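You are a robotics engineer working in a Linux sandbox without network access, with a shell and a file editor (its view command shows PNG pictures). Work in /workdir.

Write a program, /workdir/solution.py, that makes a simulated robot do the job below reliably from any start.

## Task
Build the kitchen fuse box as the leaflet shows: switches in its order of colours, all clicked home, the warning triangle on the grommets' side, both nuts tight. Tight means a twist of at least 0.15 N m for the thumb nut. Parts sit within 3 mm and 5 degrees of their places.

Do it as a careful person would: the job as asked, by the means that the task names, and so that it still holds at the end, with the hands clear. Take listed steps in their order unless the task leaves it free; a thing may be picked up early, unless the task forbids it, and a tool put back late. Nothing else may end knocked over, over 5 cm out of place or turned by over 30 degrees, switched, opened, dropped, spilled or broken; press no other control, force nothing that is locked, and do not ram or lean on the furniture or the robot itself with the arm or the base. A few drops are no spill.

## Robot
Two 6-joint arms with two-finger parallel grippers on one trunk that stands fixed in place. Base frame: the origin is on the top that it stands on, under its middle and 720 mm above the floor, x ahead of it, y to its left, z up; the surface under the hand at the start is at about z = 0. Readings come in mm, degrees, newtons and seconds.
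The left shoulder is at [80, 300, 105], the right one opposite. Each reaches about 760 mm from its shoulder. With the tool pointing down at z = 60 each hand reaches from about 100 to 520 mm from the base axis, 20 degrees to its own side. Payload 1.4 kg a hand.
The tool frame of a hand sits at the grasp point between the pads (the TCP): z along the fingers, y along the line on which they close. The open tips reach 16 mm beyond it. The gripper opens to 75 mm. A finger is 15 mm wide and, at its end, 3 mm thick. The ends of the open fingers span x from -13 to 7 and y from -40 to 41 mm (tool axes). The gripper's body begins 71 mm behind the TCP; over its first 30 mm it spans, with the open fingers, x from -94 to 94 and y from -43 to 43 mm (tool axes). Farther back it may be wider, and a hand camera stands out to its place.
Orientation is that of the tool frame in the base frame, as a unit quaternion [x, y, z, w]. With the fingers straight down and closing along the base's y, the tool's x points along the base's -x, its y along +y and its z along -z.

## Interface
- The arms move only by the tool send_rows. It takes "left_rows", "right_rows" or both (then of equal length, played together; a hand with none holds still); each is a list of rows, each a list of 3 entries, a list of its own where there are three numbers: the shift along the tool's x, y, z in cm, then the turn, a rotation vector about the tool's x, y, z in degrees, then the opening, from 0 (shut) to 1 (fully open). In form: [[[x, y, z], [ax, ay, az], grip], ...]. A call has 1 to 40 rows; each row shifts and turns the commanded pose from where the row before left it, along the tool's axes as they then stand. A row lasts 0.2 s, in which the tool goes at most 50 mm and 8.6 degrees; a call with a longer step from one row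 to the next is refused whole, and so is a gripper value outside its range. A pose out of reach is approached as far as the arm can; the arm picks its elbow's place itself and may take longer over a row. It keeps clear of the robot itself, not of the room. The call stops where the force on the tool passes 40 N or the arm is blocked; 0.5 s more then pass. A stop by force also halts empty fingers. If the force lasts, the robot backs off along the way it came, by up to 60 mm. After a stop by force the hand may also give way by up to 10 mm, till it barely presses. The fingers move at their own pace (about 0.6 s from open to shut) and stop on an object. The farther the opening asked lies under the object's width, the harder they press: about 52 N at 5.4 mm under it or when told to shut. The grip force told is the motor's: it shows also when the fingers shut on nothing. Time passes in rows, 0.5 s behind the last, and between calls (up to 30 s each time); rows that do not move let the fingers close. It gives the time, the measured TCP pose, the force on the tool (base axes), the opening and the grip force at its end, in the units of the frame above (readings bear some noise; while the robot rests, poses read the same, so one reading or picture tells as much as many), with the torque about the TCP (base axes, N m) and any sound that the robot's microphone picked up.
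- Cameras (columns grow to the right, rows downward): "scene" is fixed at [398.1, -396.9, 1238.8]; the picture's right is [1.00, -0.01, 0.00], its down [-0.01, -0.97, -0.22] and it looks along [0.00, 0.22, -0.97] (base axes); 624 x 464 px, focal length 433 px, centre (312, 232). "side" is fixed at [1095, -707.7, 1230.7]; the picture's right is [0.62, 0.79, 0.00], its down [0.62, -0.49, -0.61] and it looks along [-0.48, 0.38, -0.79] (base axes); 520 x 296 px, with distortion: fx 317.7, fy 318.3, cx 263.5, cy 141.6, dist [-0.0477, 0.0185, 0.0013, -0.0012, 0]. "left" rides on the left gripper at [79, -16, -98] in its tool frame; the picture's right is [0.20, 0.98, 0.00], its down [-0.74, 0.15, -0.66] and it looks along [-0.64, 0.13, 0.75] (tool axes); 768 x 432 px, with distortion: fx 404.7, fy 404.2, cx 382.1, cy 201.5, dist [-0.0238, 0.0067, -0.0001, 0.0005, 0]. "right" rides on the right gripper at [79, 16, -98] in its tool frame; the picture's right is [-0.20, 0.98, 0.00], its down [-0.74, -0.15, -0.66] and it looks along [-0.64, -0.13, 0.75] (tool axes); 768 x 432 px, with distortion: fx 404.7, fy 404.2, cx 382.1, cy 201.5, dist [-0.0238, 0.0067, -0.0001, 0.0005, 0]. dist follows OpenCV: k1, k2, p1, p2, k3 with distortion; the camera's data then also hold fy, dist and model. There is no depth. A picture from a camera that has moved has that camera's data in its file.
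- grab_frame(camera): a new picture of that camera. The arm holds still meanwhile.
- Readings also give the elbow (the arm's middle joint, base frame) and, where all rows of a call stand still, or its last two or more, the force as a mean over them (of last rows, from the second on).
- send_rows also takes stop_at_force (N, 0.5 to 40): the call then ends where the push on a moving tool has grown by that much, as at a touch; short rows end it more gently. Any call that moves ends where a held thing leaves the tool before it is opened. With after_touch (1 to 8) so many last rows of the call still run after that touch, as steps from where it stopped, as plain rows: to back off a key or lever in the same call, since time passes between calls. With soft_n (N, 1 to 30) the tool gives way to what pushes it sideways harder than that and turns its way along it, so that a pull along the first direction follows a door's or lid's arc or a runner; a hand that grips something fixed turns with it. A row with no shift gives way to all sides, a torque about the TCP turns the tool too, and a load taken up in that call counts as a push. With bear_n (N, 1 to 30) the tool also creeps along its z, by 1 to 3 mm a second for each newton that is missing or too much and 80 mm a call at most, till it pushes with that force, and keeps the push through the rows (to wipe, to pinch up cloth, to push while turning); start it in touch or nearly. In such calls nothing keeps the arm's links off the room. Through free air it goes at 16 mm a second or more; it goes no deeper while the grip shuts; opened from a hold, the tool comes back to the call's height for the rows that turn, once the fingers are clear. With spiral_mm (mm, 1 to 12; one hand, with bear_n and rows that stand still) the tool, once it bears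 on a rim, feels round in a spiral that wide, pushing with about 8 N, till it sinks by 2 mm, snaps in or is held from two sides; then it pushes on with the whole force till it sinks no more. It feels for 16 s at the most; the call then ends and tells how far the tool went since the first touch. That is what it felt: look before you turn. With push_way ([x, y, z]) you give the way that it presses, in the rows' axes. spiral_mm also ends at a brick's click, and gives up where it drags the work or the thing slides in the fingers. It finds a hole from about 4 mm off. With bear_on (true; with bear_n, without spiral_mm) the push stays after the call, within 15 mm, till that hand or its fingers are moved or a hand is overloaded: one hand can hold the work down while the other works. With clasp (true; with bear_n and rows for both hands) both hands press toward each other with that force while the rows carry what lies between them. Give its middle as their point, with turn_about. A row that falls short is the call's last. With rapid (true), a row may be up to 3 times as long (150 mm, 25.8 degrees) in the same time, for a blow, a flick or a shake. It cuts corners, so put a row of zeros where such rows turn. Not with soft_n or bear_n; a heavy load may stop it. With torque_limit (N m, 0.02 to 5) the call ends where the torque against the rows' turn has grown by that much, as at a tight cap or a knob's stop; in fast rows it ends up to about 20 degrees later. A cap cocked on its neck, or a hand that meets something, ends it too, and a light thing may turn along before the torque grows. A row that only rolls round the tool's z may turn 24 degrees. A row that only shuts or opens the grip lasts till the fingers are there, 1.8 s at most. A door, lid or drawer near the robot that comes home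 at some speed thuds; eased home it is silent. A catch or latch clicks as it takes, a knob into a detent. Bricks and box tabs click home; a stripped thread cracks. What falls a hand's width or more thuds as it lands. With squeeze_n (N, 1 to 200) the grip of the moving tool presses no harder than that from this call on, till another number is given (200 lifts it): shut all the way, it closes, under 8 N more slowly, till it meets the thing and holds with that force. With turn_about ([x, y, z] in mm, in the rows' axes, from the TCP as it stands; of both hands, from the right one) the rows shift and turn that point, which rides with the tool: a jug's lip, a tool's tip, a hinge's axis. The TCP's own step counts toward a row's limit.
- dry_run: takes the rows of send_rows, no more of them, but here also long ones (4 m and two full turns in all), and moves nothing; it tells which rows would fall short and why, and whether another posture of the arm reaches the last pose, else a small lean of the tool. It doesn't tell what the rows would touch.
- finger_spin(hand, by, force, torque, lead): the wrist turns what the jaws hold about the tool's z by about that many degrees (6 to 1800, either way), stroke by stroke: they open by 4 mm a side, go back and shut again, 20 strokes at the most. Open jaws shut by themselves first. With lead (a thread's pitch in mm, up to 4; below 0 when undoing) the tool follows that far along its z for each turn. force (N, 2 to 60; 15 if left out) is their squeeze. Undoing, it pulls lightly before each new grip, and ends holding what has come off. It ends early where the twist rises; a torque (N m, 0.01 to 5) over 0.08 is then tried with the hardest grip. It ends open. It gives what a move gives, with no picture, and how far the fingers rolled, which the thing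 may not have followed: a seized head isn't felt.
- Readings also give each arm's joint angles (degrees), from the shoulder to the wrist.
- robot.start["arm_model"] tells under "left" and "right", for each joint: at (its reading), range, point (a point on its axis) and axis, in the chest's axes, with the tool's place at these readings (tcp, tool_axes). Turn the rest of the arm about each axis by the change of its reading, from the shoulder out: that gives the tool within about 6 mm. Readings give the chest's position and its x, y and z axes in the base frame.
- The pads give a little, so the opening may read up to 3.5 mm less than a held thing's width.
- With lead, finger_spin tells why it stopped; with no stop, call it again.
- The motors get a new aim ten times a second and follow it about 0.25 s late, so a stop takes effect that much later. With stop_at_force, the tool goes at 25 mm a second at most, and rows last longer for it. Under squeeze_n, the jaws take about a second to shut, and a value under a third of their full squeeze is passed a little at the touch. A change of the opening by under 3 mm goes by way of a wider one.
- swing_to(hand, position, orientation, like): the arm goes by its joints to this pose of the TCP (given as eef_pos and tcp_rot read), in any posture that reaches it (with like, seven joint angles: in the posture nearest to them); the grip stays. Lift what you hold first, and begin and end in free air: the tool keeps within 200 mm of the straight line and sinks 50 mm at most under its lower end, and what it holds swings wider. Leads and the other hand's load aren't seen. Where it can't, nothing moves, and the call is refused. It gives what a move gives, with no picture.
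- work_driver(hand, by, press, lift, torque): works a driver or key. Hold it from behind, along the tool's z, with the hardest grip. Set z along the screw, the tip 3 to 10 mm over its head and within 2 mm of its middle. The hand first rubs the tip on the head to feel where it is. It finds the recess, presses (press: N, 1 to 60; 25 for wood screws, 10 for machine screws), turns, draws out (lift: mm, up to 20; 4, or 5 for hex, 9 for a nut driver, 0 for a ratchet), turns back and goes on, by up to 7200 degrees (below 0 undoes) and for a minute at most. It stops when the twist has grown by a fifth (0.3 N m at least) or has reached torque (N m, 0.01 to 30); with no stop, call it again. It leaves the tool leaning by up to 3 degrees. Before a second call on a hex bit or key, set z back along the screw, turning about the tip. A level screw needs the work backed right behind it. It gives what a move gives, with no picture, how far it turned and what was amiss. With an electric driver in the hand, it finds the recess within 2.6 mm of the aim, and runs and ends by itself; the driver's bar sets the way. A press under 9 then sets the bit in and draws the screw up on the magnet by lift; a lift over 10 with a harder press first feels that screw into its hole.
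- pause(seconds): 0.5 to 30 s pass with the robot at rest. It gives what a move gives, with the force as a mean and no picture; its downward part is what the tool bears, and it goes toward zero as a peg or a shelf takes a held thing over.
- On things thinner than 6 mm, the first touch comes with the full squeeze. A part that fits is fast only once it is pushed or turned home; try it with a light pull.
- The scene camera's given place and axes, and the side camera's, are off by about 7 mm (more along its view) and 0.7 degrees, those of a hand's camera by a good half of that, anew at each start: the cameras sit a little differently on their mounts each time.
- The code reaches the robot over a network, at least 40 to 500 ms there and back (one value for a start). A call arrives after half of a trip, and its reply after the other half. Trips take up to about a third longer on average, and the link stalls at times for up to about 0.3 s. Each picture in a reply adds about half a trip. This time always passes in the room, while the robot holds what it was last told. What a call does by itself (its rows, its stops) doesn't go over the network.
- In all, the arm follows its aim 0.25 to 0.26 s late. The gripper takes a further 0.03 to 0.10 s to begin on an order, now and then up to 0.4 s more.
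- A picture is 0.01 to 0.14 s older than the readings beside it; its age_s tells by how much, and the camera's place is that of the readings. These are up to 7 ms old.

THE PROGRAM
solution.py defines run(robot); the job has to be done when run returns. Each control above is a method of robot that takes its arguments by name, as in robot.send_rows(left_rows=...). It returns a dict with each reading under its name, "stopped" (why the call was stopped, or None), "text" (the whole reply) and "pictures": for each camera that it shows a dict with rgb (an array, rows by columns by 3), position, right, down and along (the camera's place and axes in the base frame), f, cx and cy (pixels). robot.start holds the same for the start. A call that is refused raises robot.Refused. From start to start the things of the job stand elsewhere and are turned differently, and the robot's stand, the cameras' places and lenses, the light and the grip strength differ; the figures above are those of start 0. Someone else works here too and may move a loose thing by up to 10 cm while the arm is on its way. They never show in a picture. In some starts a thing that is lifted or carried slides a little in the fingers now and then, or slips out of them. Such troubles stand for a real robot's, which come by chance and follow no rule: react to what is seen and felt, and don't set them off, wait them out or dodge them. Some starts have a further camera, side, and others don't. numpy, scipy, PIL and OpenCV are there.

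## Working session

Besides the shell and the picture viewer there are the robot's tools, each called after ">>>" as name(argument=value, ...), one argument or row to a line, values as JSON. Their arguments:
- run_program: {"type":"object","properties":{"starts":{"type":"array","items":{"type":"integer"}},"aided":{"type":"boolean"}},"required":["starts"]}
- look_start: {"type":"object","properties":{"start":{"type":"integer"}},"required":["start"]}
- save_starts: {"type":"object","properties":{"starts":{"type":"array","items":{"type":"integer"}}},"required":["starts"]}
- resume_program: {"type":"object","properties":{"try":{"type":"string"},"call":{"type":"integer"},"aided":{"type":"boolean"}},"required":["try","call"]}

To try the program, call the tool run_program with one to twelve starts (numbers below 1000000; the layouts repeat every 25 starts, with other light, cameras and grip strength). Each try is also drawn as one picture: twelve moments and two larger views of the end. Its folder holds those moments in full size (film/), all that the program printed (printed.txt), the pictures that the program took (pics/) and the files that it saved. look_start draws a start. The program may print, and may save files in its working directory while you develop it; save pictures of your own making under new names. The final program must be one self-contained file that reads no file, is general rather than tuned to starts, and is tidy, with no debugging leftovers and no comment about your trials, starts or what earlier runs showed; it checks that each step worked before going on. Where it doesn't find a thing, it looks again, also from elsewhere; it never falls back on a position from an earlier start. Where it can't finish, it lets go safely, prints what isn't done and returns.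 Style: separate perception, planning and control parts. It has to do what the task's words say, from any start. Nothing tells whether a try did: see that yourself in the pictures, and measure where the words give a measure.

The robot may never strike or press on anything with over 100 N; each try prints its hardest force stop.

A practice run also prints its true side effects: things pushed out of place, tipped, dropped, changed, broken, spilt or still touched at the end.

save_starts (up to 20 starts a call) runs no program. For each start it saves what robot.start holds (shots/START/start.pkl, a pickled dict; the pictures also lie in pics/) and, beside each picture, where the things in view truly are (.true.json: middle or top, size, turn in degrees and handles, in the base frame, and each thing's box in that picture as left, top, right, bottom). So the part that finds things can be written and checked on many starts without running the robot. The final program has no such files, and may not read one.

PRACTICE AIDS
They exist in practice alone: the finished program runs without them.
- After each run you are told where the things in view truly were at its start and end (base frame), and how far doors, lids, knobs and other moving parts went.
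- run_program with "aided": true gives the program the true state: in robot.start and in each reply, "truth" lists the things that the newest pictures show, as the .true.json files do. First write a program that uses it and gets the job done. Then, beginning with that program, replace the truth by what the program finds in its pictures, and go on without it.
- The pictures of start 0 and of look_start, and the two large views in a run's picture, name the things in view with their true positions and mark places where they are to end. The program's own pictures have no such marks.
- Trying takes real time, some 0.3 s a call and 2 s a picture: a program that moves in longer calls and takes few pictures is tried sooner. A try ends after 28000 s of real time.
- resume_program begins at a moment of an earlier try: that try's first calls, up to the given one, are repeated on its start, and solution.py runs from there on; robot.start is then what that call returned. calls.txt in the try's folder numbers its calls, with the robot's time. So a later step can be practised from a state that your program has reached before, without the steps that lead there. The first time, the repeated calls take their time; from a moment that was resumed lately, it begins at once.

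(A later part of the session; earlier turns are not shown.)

```bash
cd /workdir; cat src/45_space.py src/46_looking.py src/47_transfer.py
```

```text
# ======================================================================================================
# Planning: free space and paths
# ======================================================================================================


class Space:
    """The table and the things on it, as obstacles."""

    FAR = 30.0

    def __init__(self, things):
        self.things = []
        for thing in things:
            corners = apply(thing.pose, thing.shape.corners)
            self.things.append((thing.shape, inverse(thing.pose).astype(np.float32), corners.min(0), corners.max(0)))

    def room(self, centres, radii, table=True):
        """For each set of balls, with centres given as sets by 3 by balls, the least distance from the obstacles."""
        centres, radii = centres.astype(np.float32), radii.astype(np.float32)
        lows, highs = (centres - radii).min(2), (centres + radii).max(2)
        result = np.minimum(lows[:, 2], self.FAR) if table else np.full(len(centres), self.FAR, np.float32)
        for shape, inward, low, high in self.things:
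            near = np.flatnonzero(np.maximum(lows - high, low - highs).max(1) < result)
            if len(near):
                local = inward[:3, :3] @ centres[near] + inward[:3, 3:]
                middle, half = (v[:, None].astype(np.float32) for v in (shape.middle, shape.high - shape.middle))
                rows, which = np.nonzero((np.abs(local - middle) - half).max(1) - radii < result[near, None])
                if len(rows):
                    np.minimum.at(result, near[rows], shape.distance(local[rows, :, which]) - radii[which])
        return result.astype(float)

    def clearance(self, poses, balls, table=True):
        """For each pose, the least distance from the obstacles of balls (x, y, z, radius) that ride with it."""
        columns = np.vstack([balls.T[:3], np.ones(len(balls))], dtype=np.float32)
        return self.room(poses[:, :3].astype(np.float32) @ columns, balls[:, 3], table)


PARKED = np.array([-55, -20, 92, 72, 90, 0.0])
LINK_RADII = np.array([42, 42, 52, 48, 42, 42, 42, 45.0])


def link_centres(points):
    """Centres of balls that cover the upper arm and the forearm, from the points on the joints' axes."""
    return np.stack([points[..., joint, :] + share * (points[..., joint + 1, :] - points[..., joint, :])
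                     for joint, shares in ((1, (0.5, 0.75, 1)), (2, (0.2, 0.4, 0.6, 0.8, 1))) for share in shares], -2)


def from_rod(centres, start, end):
    along = (end - start)[..., None, :]
    share = np.clip(((centres - start[..., None, :]) * along).sum(-1) / (along ** 2).sum(-1), 0, 1)
    return np.linalg.norm(centres - start[..., None, :] - share[..., None] * along, axis=-1)


def body_clearance(model, joints, opening):
    """For an array of postures, about how far the arm is from its own body, the mast and the other arm when parked."""
    tool, points, _ = model.chain(joints)
    # A ball is x, y, z, radius and the share of the opening by which it moves along y.
    pairs = [(1, 10, 6, 12, 0.5), (-10, 2, -44, 26, 0.5), (-8, 43, -55, 30, 0), (-66, 40, -64, 34, 0)]
    balls = np.array([(x, side * y, z, radius, side * share) for x, y, z, radius, share in pairs for side in (-1, 1)]
                     + [(-37, 0, -123, 38, 0), (81, 17 if model.side == 'right' else -17, -110, 27, 0)])
    centres = apply(tool, balls[:, :3]) + (np.reshape(opening, (-1, 1)) * balls[:, 4])[..., None] * tool[:, None, :3, 1]
    plates = [np.linalg.norm(np.maximum(np.abs(centres - model.base * [1, side, 1] + [3, 0, 0]) - [32, 104, 54], 0), axis=-1) for side in (1, -1)]
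    own = plates + [from_rod(centres, np.array([0, 0, -50.0]), np.array([0, 0, 45.0])) - 45,
                    np.linalg.norm(centres - points[:, 1:2], axis=-1) - 40, from_rod(centres, points[:, 1], points[:, 2]) - 28]
    centres, radii = np.concatenate([centres, points[:, 4:], link_centres(points)], 1), np.r_[balls[:, 3], 45, 45, LINK_RADII]
    other = model.chain(PARKED)[1] * [1, -1, 1]
    foreign = [np.linalg.norm(centres[..., :2], axis=-1) - 20] + [from_rod(centres, *other[i:i + 2]) - 60 for i in (1, 2)]
    return np.minimum((np.min(own, 0) - balls[:, 3]).min(1), (np.min(foreign, 0) - radii).min(1))


def strain(hand, poses, opening):
    """For an array of tool poses, a cost that grows near the joints' limits and the robot's body; inf beyond them."""
    joints = hand.readings_for(poses)
    leeway = hand.model.leeway(joints)
    cost = np.full(leeway.shape, np.inf)
    reached = (leeway > 2.5) & (joints[..., 2] > 14)
    body = body_clearance(hand.model, joints[reached], np.broadcast_to(opening, cost.shape)[reached])
    stretch = np.maximum(45 - joints[reached][:, 2], 0) / 20
    cost[reached] = np.where(body > 8, (np.maximum(9 - leeway[reached], 0) / 4) ** 2 + (np.maximum(24 - body, 0) / 8) ** 2 + stretch, np.inf)
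    return cost


def swept(hand, a, b):
    """How far the hand and its load move between postures, roughly."""
    first, second = hand.model.forward(a), hand.model.forward(b)
    return np.linalg.norm(first[..., :3, 3] - second[..., :3, 3], axis=-1) + 1.5 * np.abs(a - b).max(-1)


def leaned(hand, pose, limit=45, leeway=4):
    """The posture for a pose, with the fingers leaning outward about the tool's point as little as reach demands."""
    axis = np.cross(unit((pose[:3, 3] - hand.model.base) * [1, 1, 0]), [0, 0, 1])
    joints = hand.readings_for(np.array([about(pose[:3, 3], turn(axis, angle)) @ pose for angle in np.linspace(0, limit, 16)]))
    reached = np.flatnonzero(hand.model.leeway(joints) > leeway)
    return joints[reached[0]] if len(reached) else None


def stepping_stones(hand, start, goal, spare, seed):
    """Postures above both ends of a path and high over the table, and a number of spare ones at random."""
    stones = []
    for joints in (start, goal):
        pose = hand.pose_at(joints)
        inward = unit((hand.model.base - pose[:3, 3]) * [1, 1, 0])
        for rise, back in ((15, 0), (35, 0), (65, 0), (100, 0), (135, 0), (35, 40), (80, 70), (120, 120), (70, -50)):
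            stones.append(leaned(hand, shift(*(inward * back + [0, 0, rise])) @ pose))
        stones.append(leaned(hand, pose @ shift(z=-45)))
    for share, middle in itertools.product((0, 0.5, 1), ([-15, 98, 72, 90], [-5, 75, 72, 90], [10, 62, 72, 90])):
        ends = start + share * (goal - start)
        stones.append(np.r_[ends[0], middle, ends[5]])
    stones = np.array([stone for stone in stones if stone is not None])
    random = np.random.default_rng(seed)
    pool = np.vstack([stones, start, goal])
    extra = pool[random.integers(len(pool), size=spare)] + random.normal(size=(spare, 6)) * [8, 8, 8, 10, 10, 20]
    stones = np.vstack([stones, extra])
    return stones[hand.model.leeway(stones) > 3]


def find_path(hand, space, balls, opening, goal):
    """Postures, one for each row of a call, that take the hand and its load to a goal; None where none is found.

    The path keeps a margin that grows with the distance from its ends, and it is slower where room is scarce.
    """
    def room(joints):
        links = link_centres(hand.model.chain(joints)[1]).swapaxes(1, 2)
        return np.min([space.clearance(hand.pose_at(joints), balls), space.room(links, LINK_RADII),
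                       np.maximum(body_clearance(hand.model, joints, opening) - 2, -1)], 0)

    def needed(joints):
        return np.min([np.minimum(0.6 * own, own - 0.5) + 0.12 * swept(hand, joints, end) for own, end in zip(own_room, ends)]
                      + [np.full(len(joints), 13.0)], 0)

    def leg(a, b):
        return a + np.linspace(0, 1, int(swept(hand, a, b) / 7) + 2)[:, None] * (b - a)

    ends = np.array([hand.joints, goal])
    own_room = room(ends)
    for spare in (0, 60, 250):
        stones = stepping_stones(hand, *ends, spare, spare)
        nodes = np.vstack([ends, stones[room(stones) > needed(stones)]])
        costs = swept(hand, nodes[:, None], nodes[None]) + 25
        checked = np.zeros(costs.shape, bool)
        for _ in range(250):
            lengths, before = dijkstra(costs, indices=0, return_predecessors=True)
            if lengths[1] > 1e5:
                break
            route = [1]
            while route[0] != 0:
                route.insert(0, before[route[0]])
            open_legs = [(i, j) for i, j in zip(route, route[1:]) if not checked[i, j]]
            if not open_legs:
                postures = np.vstack([leg(nodes[i], nodes[j]) for i, j in zip(route, route[1:])])
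                return paced(hand, postures, room(postures))
            for i, j in open_legs:
                postures = leg(nodes[i], nodes[j])
                free = room(postures)
                costs[i, j] = costs[j, i] = costs[i, j] * (1 + np.maximum(25 - free, 0).mean() / 10) if (free > needed(postures)).all() else 1e6
                checked[i, j] = checked[j, i] = True
    return None


def paced(hand, postures, room):
    """A path's postures spaced out in time: slowly at its ends and corners and near obstacles."""
    steps = swept(hand, postures[:-1], postures[1:])
    done = np.cumsum(steps)
    corners = np.r_[0, done[steps < 1e-6], done[-1]]
    speed = np.minimum(6 + 1.4 * np.maximum(room[1:], 0), 12 + 0.6 * np.abs(done[:, None] - corners).min(1))
    clock = np.r_[0, np.cumsum(np.maximum(steps / speed, np.abs(np.diff(postures, axis=0)).max(1) / 7) + 1e-6)]
    times = np.linspace(0, clock[-1], int(clock[-1]) + 2)[1:]
    return np.array([np.interp(times, clock, column) for column in postures.T]).T


# ======================================================================================================
# Planning: where to look from
# ======================================================================================================

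GAZES = unit([[0, -0.22, 1], [-0.5, -0.2, 1], [0.5, -0.2, 1]])
ATTITUDES = np.array([turn('z', heading) @ turn('y', pitch) @ turn('x', roll) @ DOWN for heading in range(0, 360, 20)
                      for pitch in range(-60, 49, 12) for roll in (-24, -12, 0, 12, 24)])


def viewpoints(hand, opening, space, things, points, distance, near, used=(), headroom=85):
    """Postures, best first, from which the hand's camera sees the points from about a distance.

    They lie close to a given posture and not behind the robot, keep the fingers high and the camera off the places used.
    """
    attitude, gaze, factors = (a.ravel() for a in np.meshgrid(range(len(ATTITUDES)), range(len(GAZES)), [0.7, 0.85, 1, 1.2, 1.5, 2]))
    cameras = (ATTITUDES @ hand.camera.local)[attitude]
    rays = np.einsum('nij,nj->ni', cameras[:, :3, :3], GAZES[gaze])
    cameras[:, :3, 3] = points.mean(0) - rays * (distance * factors)[:, None]
    tools = cameras @ inverse(hand.camera.local)
    costs = strain(hand, tools, opening) + 4 * np.abs(np.log(factors)) + 1.5 * (gaze > 0) + 5 * (1 + rays[:, 2]) + 9 * np.maximum(rays[:, 2] + 0.75, 0)
    costs += (np.maximum(headroom + 16 - tools[:, 2, 3], 0) / 15) ** 2
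    for place in used:
        costs += 8 * np.exp(-(np.linalg.norm(cameras[:, :3, 3] - place, axis=1) / 130) ** 2)
    alive = np.flatnonzero(np.isfinite(costs))
    joints = hand.readings_for(tools[alive])
    costs = costs[alive] + swept(hand, joints, near) / 130 + np.where(np.abs(joints[:, 0]) > 105, np.inf, 0)
    order = np.argsort(costs)[:500]
    costs[order] += crowding(space.clearance(tools[alive[order]], hand_hull(opening, 8)) - 10, 18)
    options = []
    for index in sorted(order, key=costs.__getitem__)[:50]:
        if np.isinf(costs[index]) or (options and costs[index] > min(options)[0] + 1.5):
            break
        screens = things + [Thing(hand_shape(opening), tools[alive[index]])] + hand.links(joints[index])
        hidden = 1 - in_sight(hand.lens, cameras[alive[index]], screens, points).mean()
        options.append((costs[index] + 9 * hidden, index))
    return [joints[index] for _, index in sorted(options)]

# ======================================================================================================
# Planning: which hand takes a part how, and where it is set down on its way
# ======================================================================================================

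LIFT = shift(z=10)
SPARES = (13, 7)
LOOSE = 5
NUT_OPENING = 38
STROKE_STEP = 8


class Move:
    """One hand brings a part with one grasp to a target: its seat (in the box's frame) or a place on the table."""

    def __init__(self, kind, hand, grasp, way, target, cost):
        self.kind, self.hand, self.grasp, self.way, self.target, self.cost = kind, hand, grasp, way, target, cost


def crowding(room, wanted):
    """Cost of having less room than wanted; inf with next to none."""
    return np.where(room > 0.4, 3 * (np.maximum(wanted - room, 0) / wanted) ** 2, np.inf)


def between(start, end, count):
    """Poses on the straight way from one pose to another, the end among them."""
    rotation = to_twist(inverse(start) @ end) * [0, 0, 0, 1, 1, 1]
    return np.array([shift(*(end - start)[:3, 3] * share) @ start @ from_twist(rotation * share) for share in np.linspace(0, 1, count + 1)[1:]])


def skin_balls(shape, pose=np.eye(4)):
    return np.pad(apply(pose, shape.skin), ((0, 0), (0, 1)))


def fingers_spare(space, pose, grasp):
    """How much wider than the part the fingers best open to take it at a pose, and the cost of the room left."""
    tool = pose @ grasp.pose
    tools = np.array([tool, *between(tool, tool @ grasp.back, 3), LIFT @ tool])
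    costs = [crowding(space.clearance(tools, hand_hull(grasp.opening(spare)), False).min(), 7) + (SPARES[0] - spare) / 5 for spare in SPARES]
    return SPARES[np.argmin(costs)], float(min(costs))


def seat_room(space, seat, tool, width):
    """The least room of the fingers on the last stretch into a seat, where the tool has the given pose, and as they let go."""
    tools = np.array([shift(z=rise) @ tool for rise in np.linspace(0, seat.entry[-1][2, 3], 4)])
    return min(space.clearance(tools, hand_hull(opening), False).min() for opening in (width - 2, width + LOOSE))


class Transfer:
    """Finds the cheapest chain of moves that brings a part to its seat.

    The graph's nodes are holds (a hand and a grasp) and places on the table; room is checked only along chains tried.
    Holds and places like those of moves that have failed cost more. The held grasp is one that a hand has already.
    """

    RELAY = 7.0

    def __init__(self, hands, space, box, seat, failed=(), held=None):
        self.hands, self.space, self.box, self.seat, self.kind = hands, space, box, seat, seat.kind
        self.failed, self.held = [move for move in failed if move.kind is self.kind], held
        self.grasps = self.kind.grasps + ([held] if held else [])
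        self.holds = [(hand, grasp) for hand in hands for grasp in self.grasps]
        self.tools = np.array([grasp.pose for grasp in self.grasps])
        self.backs = np.array([grasp.back for grasp in self.grasps])
        self.own = np.array([grasp.cost + sum(2 + (move.grasp is grasp) for move in self.failed
                                              if move.hand is hand and gap(move.grasp.pose, grasp.pose)[1] < 25) for hand, grasp in self.holds])
        self.lifting = self.own + [np.inf if grasp.weak or grasp is held else 0 for _, grasp in self.holds]
        self.seated = [seat.pose @ twin for twin in self.kind.twins]
        self.at_seat = np.array([self._seat_costs(pose) for pose in self.seated])
        if seat.way == 'screw':
            self.at_seat += 12 * np.minimum(self.at_seat / 6, 1).mean(0) - 4
        self.places, self.at_places = [], np.zeros((0, len(self.holds)))
        self.checked = set()

    def _strain(self, variants, usable):
        """For each hold the worst strain over variants of the tool poses, which are arrays ending in grasps by 4 by 4."""
        costs = []
        for hand in self.hands:
            cost = np.where(np.broadcast_to(usable, variants[0].shape[:-2]), 0.0, np.inf)
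            openings = np.broadcast_to([grasp.opening(SPARES[0]) for grasp in self.grasps], cost.shape)
            for poses in variants:
                alive = np.isfinite(cost)
                cost[alive] = np.maximum(cost[alive], strain(hand, poses[alive], openings[alive]))
            costs.append(cost)
        return np.concatenate(costs, -1)

    def _seat_costs(self, pose):
        variants = [self.box @ offset @ pose @ self.tools for offset in (np.eye(4), self.seat.entry[-1])]
        slants = np.array([grasp.slant for grasp in self.grasps])
        penalty = (slants / (30 if self.seat.way == 'screw' else 60)) ** 2
        return self._strain(variants, slants < 62) + np.tile(penalty, len(self.hands))

    def _table_costs(self, poses):
        """For poses that are alike but for their place and heading on the table, the costs of all holds."""
        tools = poses[:, None] @ self.tools
        hulls = [hand_hull(grasp.opening(SPARES[0])) for grasp in self.grasps]
        heights = np.array([(hull[:, :3] @ tool[2, :3] + tool[2, 3] - hull[:, 3]).min() for tool, hull in zip(tools[0], hulls)])
        slants = np.degrees(np.arccos(np.clip(-tools[0, :, 2, 2], -1, 1)))
        extra = crowding(heights, 2.5) + (slants / 50) ** 2
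        return self._strain([tools, tools @ self.backs, LIFT @ tools], np.isfinite(extra)) + np.tile(extra, len(self.hands))

    def _add_places(self, poses, limit):
        """Adds up to so many of the poses as places, where the part has room."""
        poses = poses[np.random.default_rng(0).permutation(len(poses))[:4 * limit]]
        room = self.space.clearance(poses, skin_balls(self.kind.shape), False)
        chosen = np.flatnonzero(room > 9)[:limit]
        if len(chosen):
            extra = (Space.FAR - room[chosen]) / 20 + sum(4 * (np.linalg.norm((poses[chosen] - move.target)[:, :2, 3], axis=1) < 45)
                                                          for move in self.failed if move.way != 'seat')
            self.places += list(poses[chosen])
            self.at_places = np.vstack([self.at_places, self._table_costs(poses[chosen]) + extra[:, None]])

    def _add_free_places(self, rests):
        """Places between the arms and in open ground before each, at a number of headings."""
        spots = np.array([(x, y, 0) for x in range(140, 441, 50) for y in range(-560, 561, 40)], float)
        reach = np.min([np.linalg.norm(spots - hand.model.base, axis=1) for hand in self.hands], 0)
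        room = self.space.clearance(np.array([shift(*spot) for spot in spots]), np.array([[0, 0, 5, 25.0]]), False)
        shared, open_ground = (room > 0) & (np.abs(spots[:, 1]) < 130), (room >= Space.FAR) & (spots[:, 1] % 80 == 0)
        spots = spots[(shared | open_ground) & (reach > 150) & (reach < 430) & (np.abs(spots[:, 1] - self.box[1, 3]) < 520)]
        for rest in rests:
            self._add_places(np.array([planar(x, y, yaw) @ rest for x, y, _ in spots for yaw in range(0, 360, 30)]), 300)

    def first_move(self, pose):
        """The first move of the best chain from a pose on the table; None where there is no chain."""
        at_start = self._table_costs(pose[None])[0]
        direct = self._search(pose, at_start + self.lifting, 0)
        if direct and direct.cost < self.RELAY + 3:
            return direct
        upright = pose[2, 2] > 0.9 and self.kind.steady[0] is self.kind.rests[0]
        self._add_free_places(self.kind.steady[:1] if upright else self.kind.steady)
        return self._search(pose, at_start + self.lifting, 3) or self._drag(pose, at_start + self.own)

    def onward_move(self, hand):
        """Where the hand that has the held grasp should set the part down."""
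        self._add_free_places(self.kind.steady)
        return self._search(None, np.array([0 if hold == (hand, self.held) else np.inf for hold in self.holds]), 3, 1)

    def aside_move(self, pose, away_from):
        """A move to a free place well away from a point."""
        self._add_free_places([rest for rest in self.kind.steady if rest[2, :3] @ pose[2, :3] > 0.9])
        far = np.linalg.norm(np.array(self.places)[:, :2, 3] - away_from[:2], axis=1) > 260
        self.at_places[~far] = np.inf
        return self._search(pose, self._table_costs(pose[None])[0] + self.lifting, 3, 1)

    def _drag(self, pose, at_start):
        """A short slide over the table to a place from which a chain goes on."""
        first = len(self.places)
        steps = [planar(x, y, 0) @ about(pose[:3, 3], turn('z', yaw)) @ pose for yaw in (0, -25, 25, -50, 50)
                 for x, y in itertools.product(range(-150, 151, 30), repeat=2)]
        self._add_places(np.array(steps), 400)
        balls = skin_balls(self.kind.shape)
        least = min(5, self.space.clearance(pose[None], balls, False)[0] - 1)
        barred = np.zeros(self.at_places.shape)
        barred[:first] = np.inf
        barred[first:] += np.array([[sum(gap(pose, place)) / 60] for place in self.places[first:]]).reshape(-1, 1)
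        for _ in range(300):
            move = self._search(pose, at_start, 3, 1, barred)
            if move is None:
                return None
            index, hold = next(i for i, place in enumerate(self.places) if place is move.target), self.holds.index((move.hand, move.grasp))
            poses = between(pose, move.target, 16)
            tools = poses @ move.grasp.pose
            if self.space.clearance(poses, balls, False).min() < least:
                barred[index] = np.inf
            elif self.space.clearance(tools, hand_hull(move.grasp.width), False).min() < 2 or np.isinf(strain(move.hand, tools, move.grasp.width)).any():
                barred[index, hold] = np.inf
            else:
                return Move(self.kind, move.hand, move.grasp, 'drag', move.target, move.cost)
        return None

    def _search(self, pose, at_start, most, least=0, first_leg=0.0):
        """The first move of the cheapest chain with so many stops at most and least; first_leg adds to the first stop's costs."""
        count, at_start, started = len(self.tools), at_start.copy(), set()
        for _ in range(3000):
            total, links = self._cheapest(at_start, most if self.places else 0, least, first_leg)
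            if not links:
                return None
            fresh = [link for link in links if (*link[:2], link[2] % count) not in self.checked | started]
            if not fresh:
                (_, _, hold), (where, index, _) = links[:2]
                return Move(self.kind, *self.holds[hold], where, (self.seated if where == 'seat' else self.places)[index], total)
            where, index, hold = fresh[0]
            (started if where == 'start' else self.checked).add((where, index, hold % count))
            grasp, alike = self.holds[hold][1], slice(hold % count, None, count)
            if where == 'seat':
                room = seat_room(self.space, self.seat, self.box @ self.seated[index] @ grasp.pose, grasp.width)
                self.at_seat[index, alike] += crowding(room, 3)
            elif where == 'place':
                self.at_places[index, alike] += fingers_spare(self.space, self.places[index], grasp)[1]
            elif pose is not None:
                at_start[alike] += fingers_spare(self.space, pose, grasp)[1]
        return None

    def _cheapest(self, at_start, most, least, first_leg):
        """Total cost and links (where, index, hold) of the cheapest chain; no links where there is none."""
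        onward = self.at_seat.min(0)
        totals, steps = [at_start + onward + (np.inf if least else 0)], []
        for stops in range(most):
            if min(total.min() for total in totals) < (stops + 1) * self.RELAY:
                break
            usable = np.flatnonzero(np.isfinite(onward + self.lifting))
            if not len(usable):
                break
            taking = self.at_places[:, usable] + (onward + self.lifting)[usable]
            leaving = self.at_places + taking.min(1, keepdims=True) + self.RELAY
            steps.append((leaving, usable[taking.argmin(1)]))
            onward = leaving.min(0)
            totals.append(at_start + ((leaving + first_leg).min(0) if np.ndim(first_leg) else onward))
        stops, hold = np.unravel_index(np.argmin(totals), np.shape(totals))
        if np.isinf(totals[stops][hold]):
            return np.inf, []
        total, links = float(totals[stops][hold]), [('start', 0, hold)]
        for leaving, taken in steps[:stops][::-1]:
            place = (leaving[:, hold] + (first_leg[:, hold] if np.ndim(first_leg) and len(links) == 1 else 0)).argmin()
            links += [('place', place, hold), ('place', place, taken[place])]
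            hold = taken[place]
        return total, links + [('seat', self.at_seat[:, hold].argmin(), hold)]


def pressing_attitude(hand, space, spot):
    """The best turn of the shut hand for pressing down on a spot; None where it cannot get there."""
    attitudes = ATTITUDES[ATTITUDES[:, 2, 2] < -0.75]
    tools = shift(*spot) @ attitudes @ shift(*-FINGERTIP)
    costs = np.maximum(strain(hand, shift(z=-8) @ tools, 0), strain(hand, shift(z=20) @ tools, 0)) + 30 * (1 + attitudes[:, 2, 2])
    order = np.argsort(costs)[:60]
    costs = costs[order] + crowding(space.clearance(shift(z=4) @ tools[order], hand_hull(0)), 4)
    return attitudes[order[costs.argmin()]] if np.isfinite(costs.min()) else None


def stroke(hand, space, nut, grip):
    """Poses of the tool along the longest clockwise sweep about a nut's axis for which it has reach and room.

    The grip is the tool's pose in the nut's frame.
    """
    poses = np.array([nut @ turn('z', -angle) @ grip for angle in range(0, 360, STROKE_STEP)])
    free = np.isfinite(strain(hand, poses, NUT_OPENING) + strain(hand, shift(z=12) @ poses, NUT_OPENING))
    free &= space.clearance(shift(z=3) @ poses, hand_hull(NUT_OPENING)) > 1
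    lengths = [np.argmin(np.roll(free, -first)) for first in range(len(poses))]
    return np.roll(poses, -np.argmax(lengths), 0)[:max(lengths)]


def turning_hold(hands, space, kind, nut):
    """The hand and the grasp with the longest and most upright strokes on a nut at a pose."""
    holds = [(hand, grasp) for hand in hands for grasp in kind.grasps if grasp.pose[1, 1] > 0.999]
    return max(holds, key=lambda hold: len(stroke(hold[0], space, nut, hold[1].pose)) / (1 + (hold[1].slant / 20) ** 2))
```

```bash
cd /workdir; cat src/50_arm.py; cat src/70_job.py
```

```text
# ======================================================================================================
# Control: one arm
# ======================================================================================================


class Trouble(Exception):
    """A step did not go as planned."""


class Friction:
    """Learns how far each joint's aim has to lead it, by direction and load."""

    def __init__(self):
        self.factors = np.array([[0, -0.1, -0.1, -0.05, 0, 0], [0.6, 1.05, 1.05, 1.15, 1.15, 0.95],
                                 [0, -0.045, 0, 0, 0, 0], [0, 0.14, 0.1, 0.2, 0, 0]]).T
        self.covariance = np.tile(np.diag([0.08, 0.25, 0.03, 0.04]) ** 2, (6, 1, 1))

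    @staticmethod
    def features(directions, weight):
        load = weight - [0, 4.2, 5.2, 0.2, 0, 0]
        return np.stack([np.ones(6), directions, load, directions * load], 1)

    def lead(self, directions, weight):
        return (self.features(directions, weight) * self.factors).sum(1)

    def learn(self, directions, weight, lags):
        self.covariance += np.diag([0.01, 0.015, 0, 0]) ** 2
        for joint, features in enumerate(self.features(directions, weight)):
            if directions[joint]:
                link = self.covariance[joint] @ features
                gain = link / (features @ link + 0.18 ** 2)
                self.factors[joint] += gain * np.clip(lags[joint] - features @ self.factors[joint], -0.6, 0.6)
                self.covariance[joint] -= np.outer(gain, link)


class Arm:
    """Moves one arm by its joints, making up for their friction and their softness."""

    STIFFNESS = np.array([80.0, 80.0, 80.0, 10.0, 10.0, 10.0])
    JUMP = np.array([0.09, 0.17, 0.17, 0.14, 0.12, 0.15])

    def __init__(self, robot, hand):
        self.robot, self.hand, self.side, self.model = robot, hand, hand.side, hand.model
        self.grip = 1.0
        self.friction = Friction()
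        self.reply, self.heard, self.aim = robot.start, '', None
        self.regain_aim()

    def read(self, reply):
        """Takes in a reply's readings; the tool's position refines the rounded joint angles."""
        self.reply = reply
        self.heard += reply.get('heard') or ''
        joints = np.array(reply[self.side + '_joint angles'])[self.model.USED]
        tool = self.model.forward(joints)
        jacobian = tool[:3, :3] @ self.model.jacobian(joints)[:3]
        miss = np.array(reply[self.side + '_eef_pos']) - tool[:3, 3]
        self.hand.moved_to(joints + jacobian.T @ np.linalg.solve(jacobian @ jacobian.T + 6 * np.eye(3), miss))
        self.hand.opening = reply[self.side + '_grip_width']

    def rows(self, postures, start):
        """Rows that take the commanded pose through the postures."""
        rows = []
        for pose in self.model.forward(np.clip(postures, *(self.model.limits + [0.7, -0.7]).T)):
            count = int(max(gap(start, pose)[0] / 48, gap(start, pose)[1] / 8.4)) + 1
            for remaining in range(count, 0, -1):
                step = to_twist(inverse(start) @ pose) / remaining
                rows.append([(step[:3] / 10).tolist(), np.degrees(step[3:]).tolist(), float(self.grip)])
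                start = start @ from_twist(step)
        return rows

    def send(self, postures):
        rows = self.rows(postures, self.aim)
        for first in range(0, len(rows), 40):
            batch = rows[first:first + 40]
            reply = self.robot.send_rows(**{self.side + '_rows': batch})
            for move, rotation, _ in batch:
                self.aim = self.aim @ from_twist(np.r_[np.array(move) * 10, np.radians(rotation)])
            self.read(reply)
            if reply['stopped'] or 'out of reach' in reply['text']:
                self.regain_aim()
                raise Trouble(reply['stopped'] or 'the arm fell short')

    def regain_aim(self):
        """Gives the arm a known aim where it stands; rows only tell changes, so their small losses add up."""
        aim = self.model.forward(self.hand.joints + self.lead(self.hand.joints))
        try:
            self.read(self.robot.swing_to(hand=self.side, position=aim[:3, 3].tolist(), like=self.reply[self.side + '_joint angles'],
                                          orientation=Rotation.from_matrix(aim[:3, :3]).as_quat().tolist()))
        except self.robot.Refused:
            pass
        self.aim = aim

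    def lead(self, joints, directions=0.0):
        return self.friction.lead(np.zeros(6) + directions, self.model.weight(joints))

    def follow(self, postures, learn=True):
        """Goes through the postures and comes to rest at the last, with no pull left on the joints."""
        path = np.vstack([self.hand.joints, postures])
        directions = np.clip(np.diff(path, axis=0) / 0.03, -1, 1)
        aims = [joints + self.lead(joints, way) for joints, way in zip(path[1:], directions)]
        first = path[0] + self.lead(path[0], 0.8 * directions[0])
        self.send([first] + aims + [aims[-1]] * 3 + [path[-1] + self.lead(path[-1])])
        if learn:
            run = path[-1] - path[max(0, len(path) - 5)]
            sure = (np.abs(run) > 0.5) & (run * directions[-1] >= np.abs(run))
            self.friction.learn(np.where(sure, directions[-1], 0), self.model.weight(path[-1]), aims[-1] - self.hand.joints)

    def straight(self, pose, step=6.0, learn=True):
        """Moves the tool along a straight line to where it truly has the pose."""
        distance, angle = gap(self.hand.pose, pose)
        postures = [leaned(self.hand, stage, 15, 1.5) for stage in between(self.hand.pose, pose, int(max(distance, 3 * angle) / step) + 1)]
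        if any(posture is None for posture in postures):
            raise Trouble('the pose is out of reach')
        self.follow(postures, learn)

    def settle(self, pose, point, tolerance, tries=10):
        """Nudges the tool to a pose with as few joints as will do, since each moves in small jumps.

        What counts is the error at a point of the tool's frame; the tolerance is a twist in the room's axes.
        """
        subsets, stuck = np.array(list(itertools.product([False, True], repeat=6))[1:]), np.zeros(6)
        for attempt in range(tries + 1):
            here = self.hand.pose @ shift(*point)
            scale = np.kron(np.eye(2), here[:3, :3]) / tolerance[:, None]
            error = scale @ to_twist(inverse(here) @ pose @ shift(*point))
            if np.abs(error).max() < 1 + 0.05 * attempt or attempt == tries:
                return float(np.abs(error).max())
            jacobian = scale @ adjoint(shift(*np.negative(point))) @ self.model.jacobian(self.hand.joints)
            options = []
            for subset in subsets:
                step = np.zeros(6)
                step[subset] = np.linalg.lstsq(jacobian[:, subset], error, rcond=None)[0]
                step = np.sign(step) * np.maximum(np.abs(step), 1.3 * self.JUMP)
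                options.append((((error - jacobian @ step) ** 2).sum() + ((jacobian * self.JUMP * subset) ** 2).sum(), step))
            step = min(options, key=lambda option: option[0])[1]
            start = self.hand.joints
            aim = start + step + self.lead(start, np.sign(step)) + np.where(stuck * step > 0, stuck, 0)
            kick = np.sign(step) * np.maximum(0.45 - np.abs(step), 0)
            self.send([aim + kick, aim, aim, start + step + self.lead(start)])
            stayed = (self.hand.joints - start) * step < 0.3 * step ** 2
            stuck = np.where(step == 0, stuck, np.clip(stuck + 0.2 * np.sign(step), -0.8, 0.8) * stayed)

    def give(self, joints, force, point):
        """By how much the joints' aims must lie beyond a posture for a point of the tool to push down with a force."""
        force = -force * self.hand.pose_at(joints)[2, :3]
        torques = np.degrees(self.model.jacobian(joints)).T @ np.r_[force, np.cross(point, force)] / 1000
        return np.degrees(torques / self.STIFFNESS)

    def sweep(self, poses, force, point):
        """Goes through the poses while pushing down; gives the twist against a clockwise turn at the end, in N m."""
        path = np.vstack([self.hand.joints, self.hand.readings_for(poses)])
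        directions = np.clip(np.diff(path, axis=0) / 0.1, -1, 1)
        aims = [joints + self.lead(joints, way) + self.give(joints, force, point) for joints, way in zip(path[1:], directions)]
        self.send(aims + [aims[-1]] * 2)
        return self.reply[self.side + '_moment'][2]

    def push(self, pose, force, point):
        """Pushes down with a point of the tool, which stands about at the pose; a tremor frees the joints' friction."""
        joints = self.hand.readings_for(pose)
        aim = joints + self.give(joints, force, point)
        self.send([aim + self.lead(joints, way) for way in (0.7, -0.7, 0.7, -0.7, 0)])

    def relax(self):
        self.send([self.hand.joints + self.lead(self.hand.joints)] * 2)

    def set_grip(self, opening, squeeze=200):
        self.grip = float(np.clip(opening / FULL_OPENING, 0, 1))
        self.read(self.robot.send_rows(**{self.side + '_rows': [[[0, 0, 0], [0, 0, 0], self.grip]]}, squeeze_n=squeeze))

# ======================================================================================================
# The job
# ======================================================================================================


class Job:
    """Finds the box and the parts, then fills the seats in the leaflet's order."""

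    PATIENCE = 14
    SEAT_TIME = 1500

    def __init__(self, robot):
        self.seats = leaflet_seats()
        self.kinds = list(dict.fromkeys(seat.kind for seat in self.seats))
        self.world = World(robot, self.kinds + [kind.holder for kind in self.kinds if kind.holder])
        self.workers = {hand: Worker(self.world, hand) for hand in self.world.hands}
        self.active = self.workers[self.world.hands[0]]
        self.overhead = [name for name in ('scene', 'side') if name in robot.start['pictures']]
        self.done, self.not_found, self.failed, self.failed_views, self.presses = [], [], [], [], 0

    def worker(self, hand):
        """The worker for a hand, with the other arm out of its way."""
        if self.active.hand is not hand:
            self.active.park()
            self.active = self.workers[hand]
        return self.active

    def worker_near(self, point):
        """The worker whose arm stands nearer to a point, with some liking for the one at work."""
        return self.worker(min(self.workers, key=lambda hand: np.linalg.norm(hand.model.base - point) - 150 * (hand is self.active.hand)))

    # Finding things

    def overviews(self):
        """Views of the middle of the table: from the fixed cameras, then from each hand."""
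        for name in self.overhead:
            yield self.world.view(name)
        for hand, y in itertools.product(self.workers, (0, 150, -150)):
            self.worker(hand).face(np.array([[330.0, y, 20]]), 400)
            yield self.world.look(hand)

    def locate_box(self):
        for view in self.overviews():
            pose = find_box(view, view.arms + self.world.fixtures)
            if pose is not None:
                self.world.box = Piece(self.world.belief, base_shape(), pose, on_table(pose, 30, 5))
                return self.world.refine(view, self.world.box)
        raise Trouble('the box is not to be seen')

    def survey(self, kinds, looks):
        """Looks over the table till all parts of the kinds are found and proven, or the looks are used up."""
        ground, near = Ground(self.world), self.world.lost_at
        ground.take_in(self.world.view('scene'))
        for _ in range(looks):
            if not self.world.unsure(kinds):
                break
            points = ground.next_target(near)
            near = points.mean(0)
            try:
                worker = self.worker_near(near)
                worker.narrow()
                worker.face(points, 320, used=[view.pose[:3, 3] for view in ground.views])
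            except Trouble:
                self.active.recover()
            view = self.active.look()
            Review(self.world, view, ground.views)
            ground.take_in(view)
        self.not_found = self.world.missing(self.kinds)
        return ground

    def prepare(self):
        self.world.fences = [UNSURVEYED]
        for worker in self.workers.values():
            worker.park()
        self.locate_box()
        for hand in self.workers:
            self.worker(hand).calibrate()
        self.active.park()
        view = self.world.view('scene')
        self.world.refine(view, self.world.box)
        self.world.scenery = find_stands(view, self.world.box.pose, view.arms + self.world.things())
        self.world.fences = self.survey(self.kinds, 36).fences()

    # Bringing parts to their seats

    def transfer(self, part, held=None):
        seat = next(seat for seat in self.seats if seat.kind is part.kind and not seat.part)
        return Transfer(self.world.hands, self.world.space(part), self.world.box.pose, seat, self.failed, held)

    def way_clearing(self, part):
        """A neighbour without which a part could be taken, and the move that puts that neighbour aside."""
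        others = [other for other in self.world.loose() if other is not part and other.kind.grasps]
        for other in sorted(others, key=lambda other: np.linalg.norm(other.middle - part.middle))[:4]:
            transfer = self.transfer(part)
            transfer.space = self.world.space(part, other)
            move = transfer.first_move(part.pose) and self.transfer(other).aside_move(other.pose, part.middle)
            if move:
                return move, other
        raise Trouble(f'there is no way to take the {part.kind.name}')

    def next_move(self, seat):
        """The best move toward filling a seat, and the part that it is for."""
        if not self.world.loose(seat.kind):
            self.survey([seat.kind], 20)
        elif set(self.world.missing(self.kinds)) - set(self.not_found):
            self.survey(self.kinds, 5)
        parts = self.world.loose(seat.kind)
        if not parts:
            raise Trouble(f'the {seat.kind.name} is not to be found')
        options = [option for option in ((self.transfer(part).first_move(part.pose), part) for part in parts) if option[0]]
        return min(options, key=lambda option: option[0].cost) if options else self.way_clearing(parts[0])

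    def bring(self, seat):
        """Makes one move with the part in hand, or else with the part that is to be taken next."""
        worker = self.active
        if worker.load:
            moves = (self.transfer(worker.load, held).onward_move(worker.hand) for held in (worker.hold, copy.copy(worker.grasp)))
            move = next(filter(None, moves), None)
            if move is None:
                raise Trouble(f'there is no place to set the {worker.load.kind.name} down')
        else:
            move, part = self.next_move(seat)
            worker = self.worker(move.hand)
        try:
            if not worker.load:
                worker.take(part, move.grasp, self.failed_views)
            if move.way == 'seat':
                worker.insert(seat, move.target)
            else:
                (worker.drag if move.way == 'drag' else worker.set_down)(move.target)
        except Trouble:
            self.failed.append(move)
            self.failed_views.append(worker.hand.camera.pose[:3, 3])
            raise

    def press(self, seat):
        spot = apply(seat.part.pose, seat.spot)
        for hand in sorted(self.workers, key=lambda hand: hand is not self.active.hand):
            attitude = pressing_attitude(hand, self.world.space(), spot)
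            if attitude is not None:
                self.presses += 1
                return self.worker(hand).press(seat, attitude)
        raise Trouble(f'the {seat.kind.name} cannot be pressed on')

    def secure(self, seat):
        """Checks the part in a seat and presses or turns it home, or gives it up; tells whether it sits as it should."""
        part, seen = seat.part, self.active.inspect(seat)
        if seat.home:
            return True
        if not seen:
            seat.part = None
            self.world.forget(part)
            raise Trouble(f'the {seat.kind.name} is not seen in its seat')
        if seat.way == 'screw' and seat.takes(part.local, 6, 17, 12):
            hand, grasp = turning_hold(self.world.hands, self.world.space(part), seat.kind, self.world.box.pose @ seat.pose)
            self.worker(hand).tighten(seat, grasp)
            return seat.home
        if not seat.takes(part.local, 3, seat.catch + 1.5, 8) or self.presses > 2:
            seat.part, self.presses = None, 0
            self.world.take_out(part)
            raise Trouble(f'the {seat.kind.name} sits badly')
        if seat.takes(part.local, 3, 2, 8) and (seat.way == 'slide' or self.presses > 1):
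            return True
        self.press(seat)
        return False

    def recover(self, seat):
        """Frees the hand; a part that it has lost is looked for in its seat if it was close to that, or else on the table."""
        lost = self.active.recover()
        if lost and lost.kind is seat.kind and np.linalg.norm(seat.miss(inverse(self.world.box.pose) @ lost.pose)[:3]) < 15:
            self.world.put_in(lost)
            seat.part = lost
        elif lost:
            self.world.forget(lost)

    def fill(self, seat):
        """Fills a seat, with a limited number of moves and within a limited time."""
        self.failed, self.failed_views, self.presses = [], [], 0
        deadline = self.active.arm.reply['t'] + self.SEAT_TIME
        for _ in range(self.PATIENCE):
            try:
                if not seat.part:
                    self.bring(seat)
                elif self.secure(seat):
                    return self.done.append(seat)
            except Trouble as trouble:
                print(f'Trying again, as {trouble}.')
                self.recover(seat)
                if self.active.arm.reply['t'] > deadline:
                    break
        raise Trouble(f'the {seat.kind.name} could not be fitted')

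    def finish(self):
        """Sets down what is still held, takes the hands clear and tells what is not done."""
        for attempt in range(5):
            try:
                if self.active.load and attempt < 3:
                    self.bring(None)
                elif self.active.load:
                    self.active.abandon()
                self.active.park()
                break
            except Trouble:
                self.active.recover()
        undone = [seat.kind.name for seat in self.seats if seat not in self.done]
        print('Not done: ' + ', '.join(undone) + '.' if undone else 'The fuse box is built.')


def run(robot):
    job = Job(robot)
    try:
        job.prepare()
        for seat in job.seats:
            job.fill(seat)
    except Trouble as trouble:
        print(f'Stopped, as {trouble}.')
    job.finish()
```

```bash
cd /workdir; cat src/60_skills.py
```

```text
# ======================================================================================================
# Control: skills of one hand
# ======================================================================================================


class Worker:
    """One arm that looks, takes, carries and fits parts."""

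    PROBES = ((0, 0), (0, 0), (0.8, 0.6), (-0.8, -0.6), (0.6, -0.9), (-0.6, 0.9))
    RUNNING_SQUEEZE = 15
    SPIRAL = np.array([shift(*(0.7 + step / 20) * np.array([np.cos(step / 2), np.sin(step / 2)])) for step in range(38)])
    SLACK_TWIST = 0.18
    TIGHT_TWIST = 0.32

    def __init__(self, world, hand):
        self.world, self.hand, self.arm = world, hand, Arm(world.robot, hand)
        self.load, self.grasp = None, None

    # Going and looking

    def travel(self, goals):
        """Goes by a free path to the first of the postures to which there is one."""
        opening = round(self.grasp.width if self.load else self.arm.grip * FULL_OPENING)
        balls = hand_hull(opening, 6)
        if self.load:
            balls = np.vstack([balls, skin_balls(self.load.shape, self.load.local)])
        for goal in [goal for goal in goals if goal is not None][:3]:
            path = find_path(self.hand, self.world.space(self.load), balls, opening, goal)
            if path is not None:
                self.arm.follow(path)
                return self.arm.regain_aim()
        raise Trouble('there is no free path')

    def park(self):
        goals = [PARKED + [more, 0, 0, 0, 0, 0] for more in (0, 15, -15)]
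        if min(np.abs(goal - self.hand.joints).max() for goal in goals) > 5:
            self.travel(goals)

    def narrow(self):
        """Brings the empty fingers together, so that they hide less of the camera's picture."""
        if self.hand.opening > 8:
            self.arm.set_grip(5)

    def face(self, points, distance, near=None, used=()):
        """Goes to where the camera sees some points well, close to a posture and off the places used."""
        near = self.hand.joints if near is None else near
        self.travel(viewpoints(self.hand, round(self.arm.grip * FULL_OPENING), self.world.space(), self.world.things(), points, distance, near, used))

    def look(self):
        view = self.world.look(self.hand)
        for landmark in self.world.landmarks:
            self.world.refine(view, landmark)
        return view

    def calibrate(self):
        """Learns the joints' offsets from views of the box from three sides."""
        box, used, seen = self.world.box, [], 0
        self.narrow()
        for _ in range(7):
            self.face(upper_points(box), 300, used=used)
            view = self.world.look(self.hand)
            used.append(view.pose[:3, 3])
            guess = find_box(view, self.world.screens(box), box.pose)
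            seen += guess is not None and self.world.refine(view, box, guess).good
            if seen == 3:
                return
        raise Trouble(f'the {self.hand.side} hand does not see the box')

    def check_loose(self, part):
        """Makes sure that a loose part is about where it is thought to be, and checks on its neighbours."""
        self.world.belief.loosen(part, on_table(part.pose, 1.5, 2))
        if part not in Review(self.world, self.look()).confirmed:
            raise Trouble(f'the {part.kind.name} is not seen where it was')

    def watch(self):
        """Looks at the held part and what lies round it; tells whether the part is seen in the fingers."""
        return self.world.track_held(self.look(), self.load).good

    def inspect(self, seat):
        """Looks at a part in the box, and from a second side if it seems off its seat; tells whether it is seen there."""
        part, used, seen = seat.part, [], 0
        if seat.home:
            part.local = shift(*-seat.miss(part.local)[:3]) @ part.local
        self.world.belief.reset(part, spreads(1.5, 1.5, 1.5, 1.5))
        for _ in range(3):
            self.face(upper_points(part), 220, used=used)
            view = self.look()
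            used.append(view.pose[:3, 3])
            seen += self.world.track(view, part, covariance(spreads(4, 4, 5, 5))).good
            if seen == 2 or seen and (seat.home or seat.takes(part.local, 2, 2, 4)):
                break
        return seen > 0

    # Taking and leaving

    def holds(self, grasp):
        return max(grasp.width - 4.5, 1) < self.hand.opening < grasp.width + 2

    def take(self, part, grasp, failures=()):
        """Grips a loose part; it is looked at from other places than the failures'."""
        self.face(upper_points(part), 220, leaned(self.hand, part.pose @ grasp.pose @ grasp.back), failures)
        part.proven, part.first_ray = False, np.zeros(3)
        self.check_loose(part)
        spare, crowded = fingers_spare(self.world.space(part), part.pose, grasp)
        if np.isinf(crowded):
            raise Trouble(f'there is no room for the fingers at the {part.kind.name}')
        self.arm.grip = grasp.opening(spare) / FULL_OPENING
        self.travel([leaned(self.hand, part.pose @ grasp.pose @ grasp.back, 15)])
        self.check_loose(part)
        self.arm.settle(part.pose @ grasp.pose @ grasp.back, PAD, spreads(1.3, 4, 2, 2), 3)
        self.arm.straight(part.pose @ grasp.pose, 5)
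        self.arm.settle(part.pose @ grasp.pose, PAD, spreads(0.9, 1, 1.2, 1.5), 4)
        self.arm.set_grip(0)
        if not self.holds(grasp):
            self.arm.set_grip(grasp.opening(spare))
            self.arm.straight(self.hand.pose @ grasp.back, learn=False)
            self.world.belief.loosen(part, on_table(part.pose, 4, 8))
            raise Trouble(f'the fingers missed the {part.kind.name}')
        self.world.attach(part, self.hand, grasp)
        self.load, self.grasp = part, grasp

    @property
    def hold(self):
        """The grasp as it has come to be."""
        return Grasp(inverse(self.load.local), self.grasp.width, back=self.grasp.back)

    def tool_for(self, pose):
        """The tool's pose that gives the held part a pose."""
        return pose @ inverse(self.load.local)

    def lift(self):
        """Raises the held part straight up till it is free."""
        rises = np.array([shift(z=z) for z in range(10, 71, 10)])
        room = self.world.space(self.load).clearance(rises @ self.load.pose, skin_balls(self.load.shape))
        self.arm.straight(rises[np.argmax(room > 3)] @ self.hand.pose, learn=False)

    def let_go(self, opening, way):
        """Opens the fingers a little and draws them back to a pose."""
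        self.arm.set_grip(opening)
        self.load = self.grasp = None
        self.arm.straight(way, learn=False)

    def leave(self):
        """Lets go of the held part, which rests on the table."""
        part, grasp = self.load, self.hold
        self.world.put_down(part)
        self.let_go(grasp.opening(fingers_spare(self.world.space(part), part.pose, grasp)[0]), self.hand.pose @ grasp.back)

    def set_down(self, place):
        """Carries the held part to a place on the table and leaves it there."""
        part = self.load
        self.lift()
        self.travel([leaned(self.hand, self.tool_for(shift(z=20) @ place), 15)])
        self.watch()
        self.arm.settle(self.tool_for(LIFT @ place), part.local[:3, 3], spreads(4, 3, 1, 3), 3)
        self.arm.straight(self.tool_for(shift(z=-1) @ place), 3, False)
        self.arm.push(self.tool_for(place), 3, apply(part.local, part.shape.middle))
        self.arm.relax()
        if apply(part.pose, part.shape.corners)[:, 2].min() > 6:
            raise Trouble(f'something lies under the {part.kind.name}')
        self.leave()

    def drag(self, place):
        """Slides the held part over the table to a place and leaves it there."""
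        self.arm.straight(shift(z=1) @ self.tool_for(place), 5, False)
        self.leave()

    def abandon(self):
        """Lowers the held part onto whatever lies under it, and lets go."""
        falls = np.array([shift(z=-z) for z in range(0, 200, 2)])
        room = Space(self.world.things(self.load)).clearance(falls @ self.load.pose, skin_balls(self.load.shape))
        with contextlib.suppress(Trouble):
            self.arm.straight(falls[np.argmax(room < 1)] @ self.hand.pose, 4, False)
        self.world.forget(self.load)
        self.let_go(self.grasp.opening(LOOSE), shift(z=25) @ self.hand.pose)

    def recover(self):
        """Frees the hand after a trouble; gives the part, if any, that has left its fingers."""
        lost = None
        if self.arm.grip == 0:
            self.arm.set_grip(0)
            if self.load and not self.holds(self.grasp):
                lost, self.load, self.grasp = self.load, None, None
            if not self.load and self.hand.opening > 1:
                self.arm.set_grip(self.hand.opening + LOOSE)
        if not self.load and self.world.space(lost).clearance(self.hand.pose[None], hand_hull(round(self.hand.opening)))[0] < 8:
            with contextlib.suppress(Trouble):
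                self.arm.straight(shift(z=20) @ self.hand.pose, learn=False)
        return lost

    # Fitting

    def height(self, seat, part):
        """How far above its seat a part is thought to be."""
        return seat.miss(inverse(self.world.box.pose) @ part.pose)[2]

    def insert(self, seat, target):
        """Carries the held part to its seat, where it is to have the target pose, and fits it."""
        def tool(offset):
            return self.tool_for(self.world.box.pose @ offset @ target)

        def check():
            if not self.watch():
                raise Trouble(f'the {part.kind.name} is not seen in the fingers')
            if seat_room(self.world.space(part), seat, tool(np.eye(4)), self.grasp.width) < -1.5:
                raise Trouble(f'the {part.kind.name} has slid too far in the fingers')

        part = self.load
        if seat.way == 'screw':
            target = inverse(self.world.box.pose) @ self.nut_stroke(seat, inverse(part.local))[1] @ part.local
        self.lift()
        self.travel([leaned(self.hand, tool(seat.entry[0]), 15)])
        check()
        for x, y in self.PROBES:
            probe = shift(x, y)
            self.arm.straight(tool(probe @ seat.entry[-1]), 4)
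            check()
            self.arm.settle(tool(probe @ seat.entry[-1]), part.local[:3, 3], spreads(0.5, 1.5, 0.7, 0.7))
            self.arm.heard = ''
            if (self.start_thread if seat.way == 'screw' else self.drive)(seat, tool(probe)):
                self.world.put_in(part)
                seat.part = part
                return self.let_go(self.grasp.opening(LOOSE + 1), shift(z=18) @ self.hand.pose)
        self.arm.straight(tool(seat.entry[0]), 4, False)
        raise Trouble(f'the {part.kind.name} does not go in')

    def bear_down(self, seat, pose, point, height, forces):
        """Pushes ever harder toward a pose of the tool, till there is a click or the height shows that it is of no use."""
        with contextlib.suppress(Trouble):
            for force in forces:
                if 'snap' in self.arm.heard or (force > 8 and (height() > seat.catch or seat.way == 'slide' and height() < 0.8)):
                    break
                self.arm.push(shift(z=max(height(), 0) - 1) @ pose, force, point)
        self.arm.relax()
        seat.home |= 'snap' in self.arm.heard

    def drive(self, seat, tool):
        """Lowers the held part into its seat and pushes it home; tells whether it went in."""
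        self.arm.straight(tool, 2.5, False)
        self.bear_down(seat, tool, self.load.local[:3, 3], lambda: self.height(seat, self.load), (4, 8, 12, 16))
        return seat.home or self.watch() and self.height(seat, self.load) < seat.catch

    def press(self, seat, attitude):
        """Presses a part that is in its seat home, with the tips of the shut fingers."""
        def tool(height):
            return shift(*apply(seat.part.pose, seat.spot) + [0, 0, height]) @ attitude @ shift(*-FINGERTIP)

        self.arm.set_grip(0)
        self.travel([leaned(self.hand, tool(14), 15)])
        self.world.refine(self.look(), seat.part)
        self.arm.settle(tool(8), FINGERTIP, spreads(1, 2, 3, 4), 4)
        self.arm.heard = ''
        self.arm.straight(tool(0), 2.5, False)
        self.bear_down(seat, tool(-1), FINGERTIP, lambda: 1.0, (4, 8, 12, 17, 23))
        self.arm.straight(tool(20), learn=False)

    # Screwing

    def nut_stroke(self, seat, grip):
        """The tool's poses for a stroke on a nut at the height of its seat."""
        poses = stroke(self.hand, self.world.space(self.load, seat.part), self.world.box.pose @ seat.pose, grip)
        if len(poses) < 5:
            raise Trouble('there is no room to turn the nut')
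        return poses

    def start_thread(self, seat, tool):
        """Sets the held nut on its stud, feeling round for it if need be, and gives it a first turn; tells whether it is on."""
        nut, point = self.load, self.load.local[:3, 3]
        self.arm.straight(shift(z=5) @ tool, 2.5, False)
        if self.height(seat, nut) > seat.catch:
            self.arm.sweep(shift(z=self.height(seat, nut) - 2) @ self.SPIRAL @ tool, 3, point)
        self.arm.push(shift(z=self.height(seat, nut) - 1) @ tool, 3, point)
        height = self.height(seat, nut)
        if height > seat.catch:
            return False
        self.arm.set_grip(0, self.RUNNING_SQUEEZE)
        self.arm.sweep(shift(z=height - 0.5) @ self.nut_stroke(seat, inverse(nut.local)), 3, point)
        self.arm.relax()
        return True

    def resists(self):
        """Turns the gripped nut on in small steps; tells whether the twist against it stays high."""
        twists = []
        for _ in range(7):
            twists.append(self.arm.sweep([about(apply(self.hand.pose, PAD), turn('z', -3.2)) @ self.hand.pose], 1, PAD))
            if len(twists) > 1 and max(twists[-2:]) < self.SLACK_TWIST:
                break
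            if len(twists) > 2 and min(twists[-3:]) > self.TIGHT_TWIST:
                return True
        return False

    def measure(self, seat):
        """Looks how high a nut stands on its stud."""
        self.world.belief.loosen(seat.part, np.r_[0.3, 0.3, 1.5, 0, 0, 0])
        if not self.world.refine(self.look(), seat.part).good:
            raise Trouble('the nut is not seen on its stud')

    def tighten(self, seat, grasp):
        """Runs a nut down stroke by stroke with a light grip, and tries its twist with the hardest grip after each."""
        nut, poses = seat.part, self.nut_stroke(seat, grasp.pose)
        nut.local = shift(z=self.height(seat, nut)) @ seat.pose
        self.world.belief.reset(nut, spreads(0.6, 1.5, 0.5, 1))
        self.arm.grip = NUT_OPENING / FULL_OPENING
        self.travel([leaned(self.hand, shift(z=self.height(seat, nut) + 18) @ poses[0], 15)])
        for count in range(3600 // (STROKE_STEP * (len(poses) - 3)) + 4):
            if count % 3 == 0:
                self.measure(seat)
                poses = self.nut_stroke(seat, grasp.pose)
            level = shift(z=max(self.height(seat, nut), 0)) @ poses
            self.arm.straight(level[0], 4, False)
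            self.arm.settle(level[0], PAD, spreads(1.8, 2, 3, 6), 2)
            self.arm.set_grip(0, self.RUNNING_SQUEEZE)
            with contextlib.suppress(Trouble):
                self.arm.sweep(level[:-3], 2, PAD)
            self.arm.relax()
            self.arm.set_grip(0)
            tight = self.holds(grasp) and self.resists()
            self.arm.relax()
            self.arm.set_grip(NUT_OPENING)
            if tight:
                self.arm.straight(shift(z=20) @ self.hand.pose, learn=False)
                self.measure(seat)
                seat.home = self.height(seat, nut) < 5
                return
            self.arm.follow(self.hand.readings_for(shift(z=2) @ level[-4::-1]), False)
            self.arm.regain_aim()
        raise Trouble('the nut does not get tight')
```

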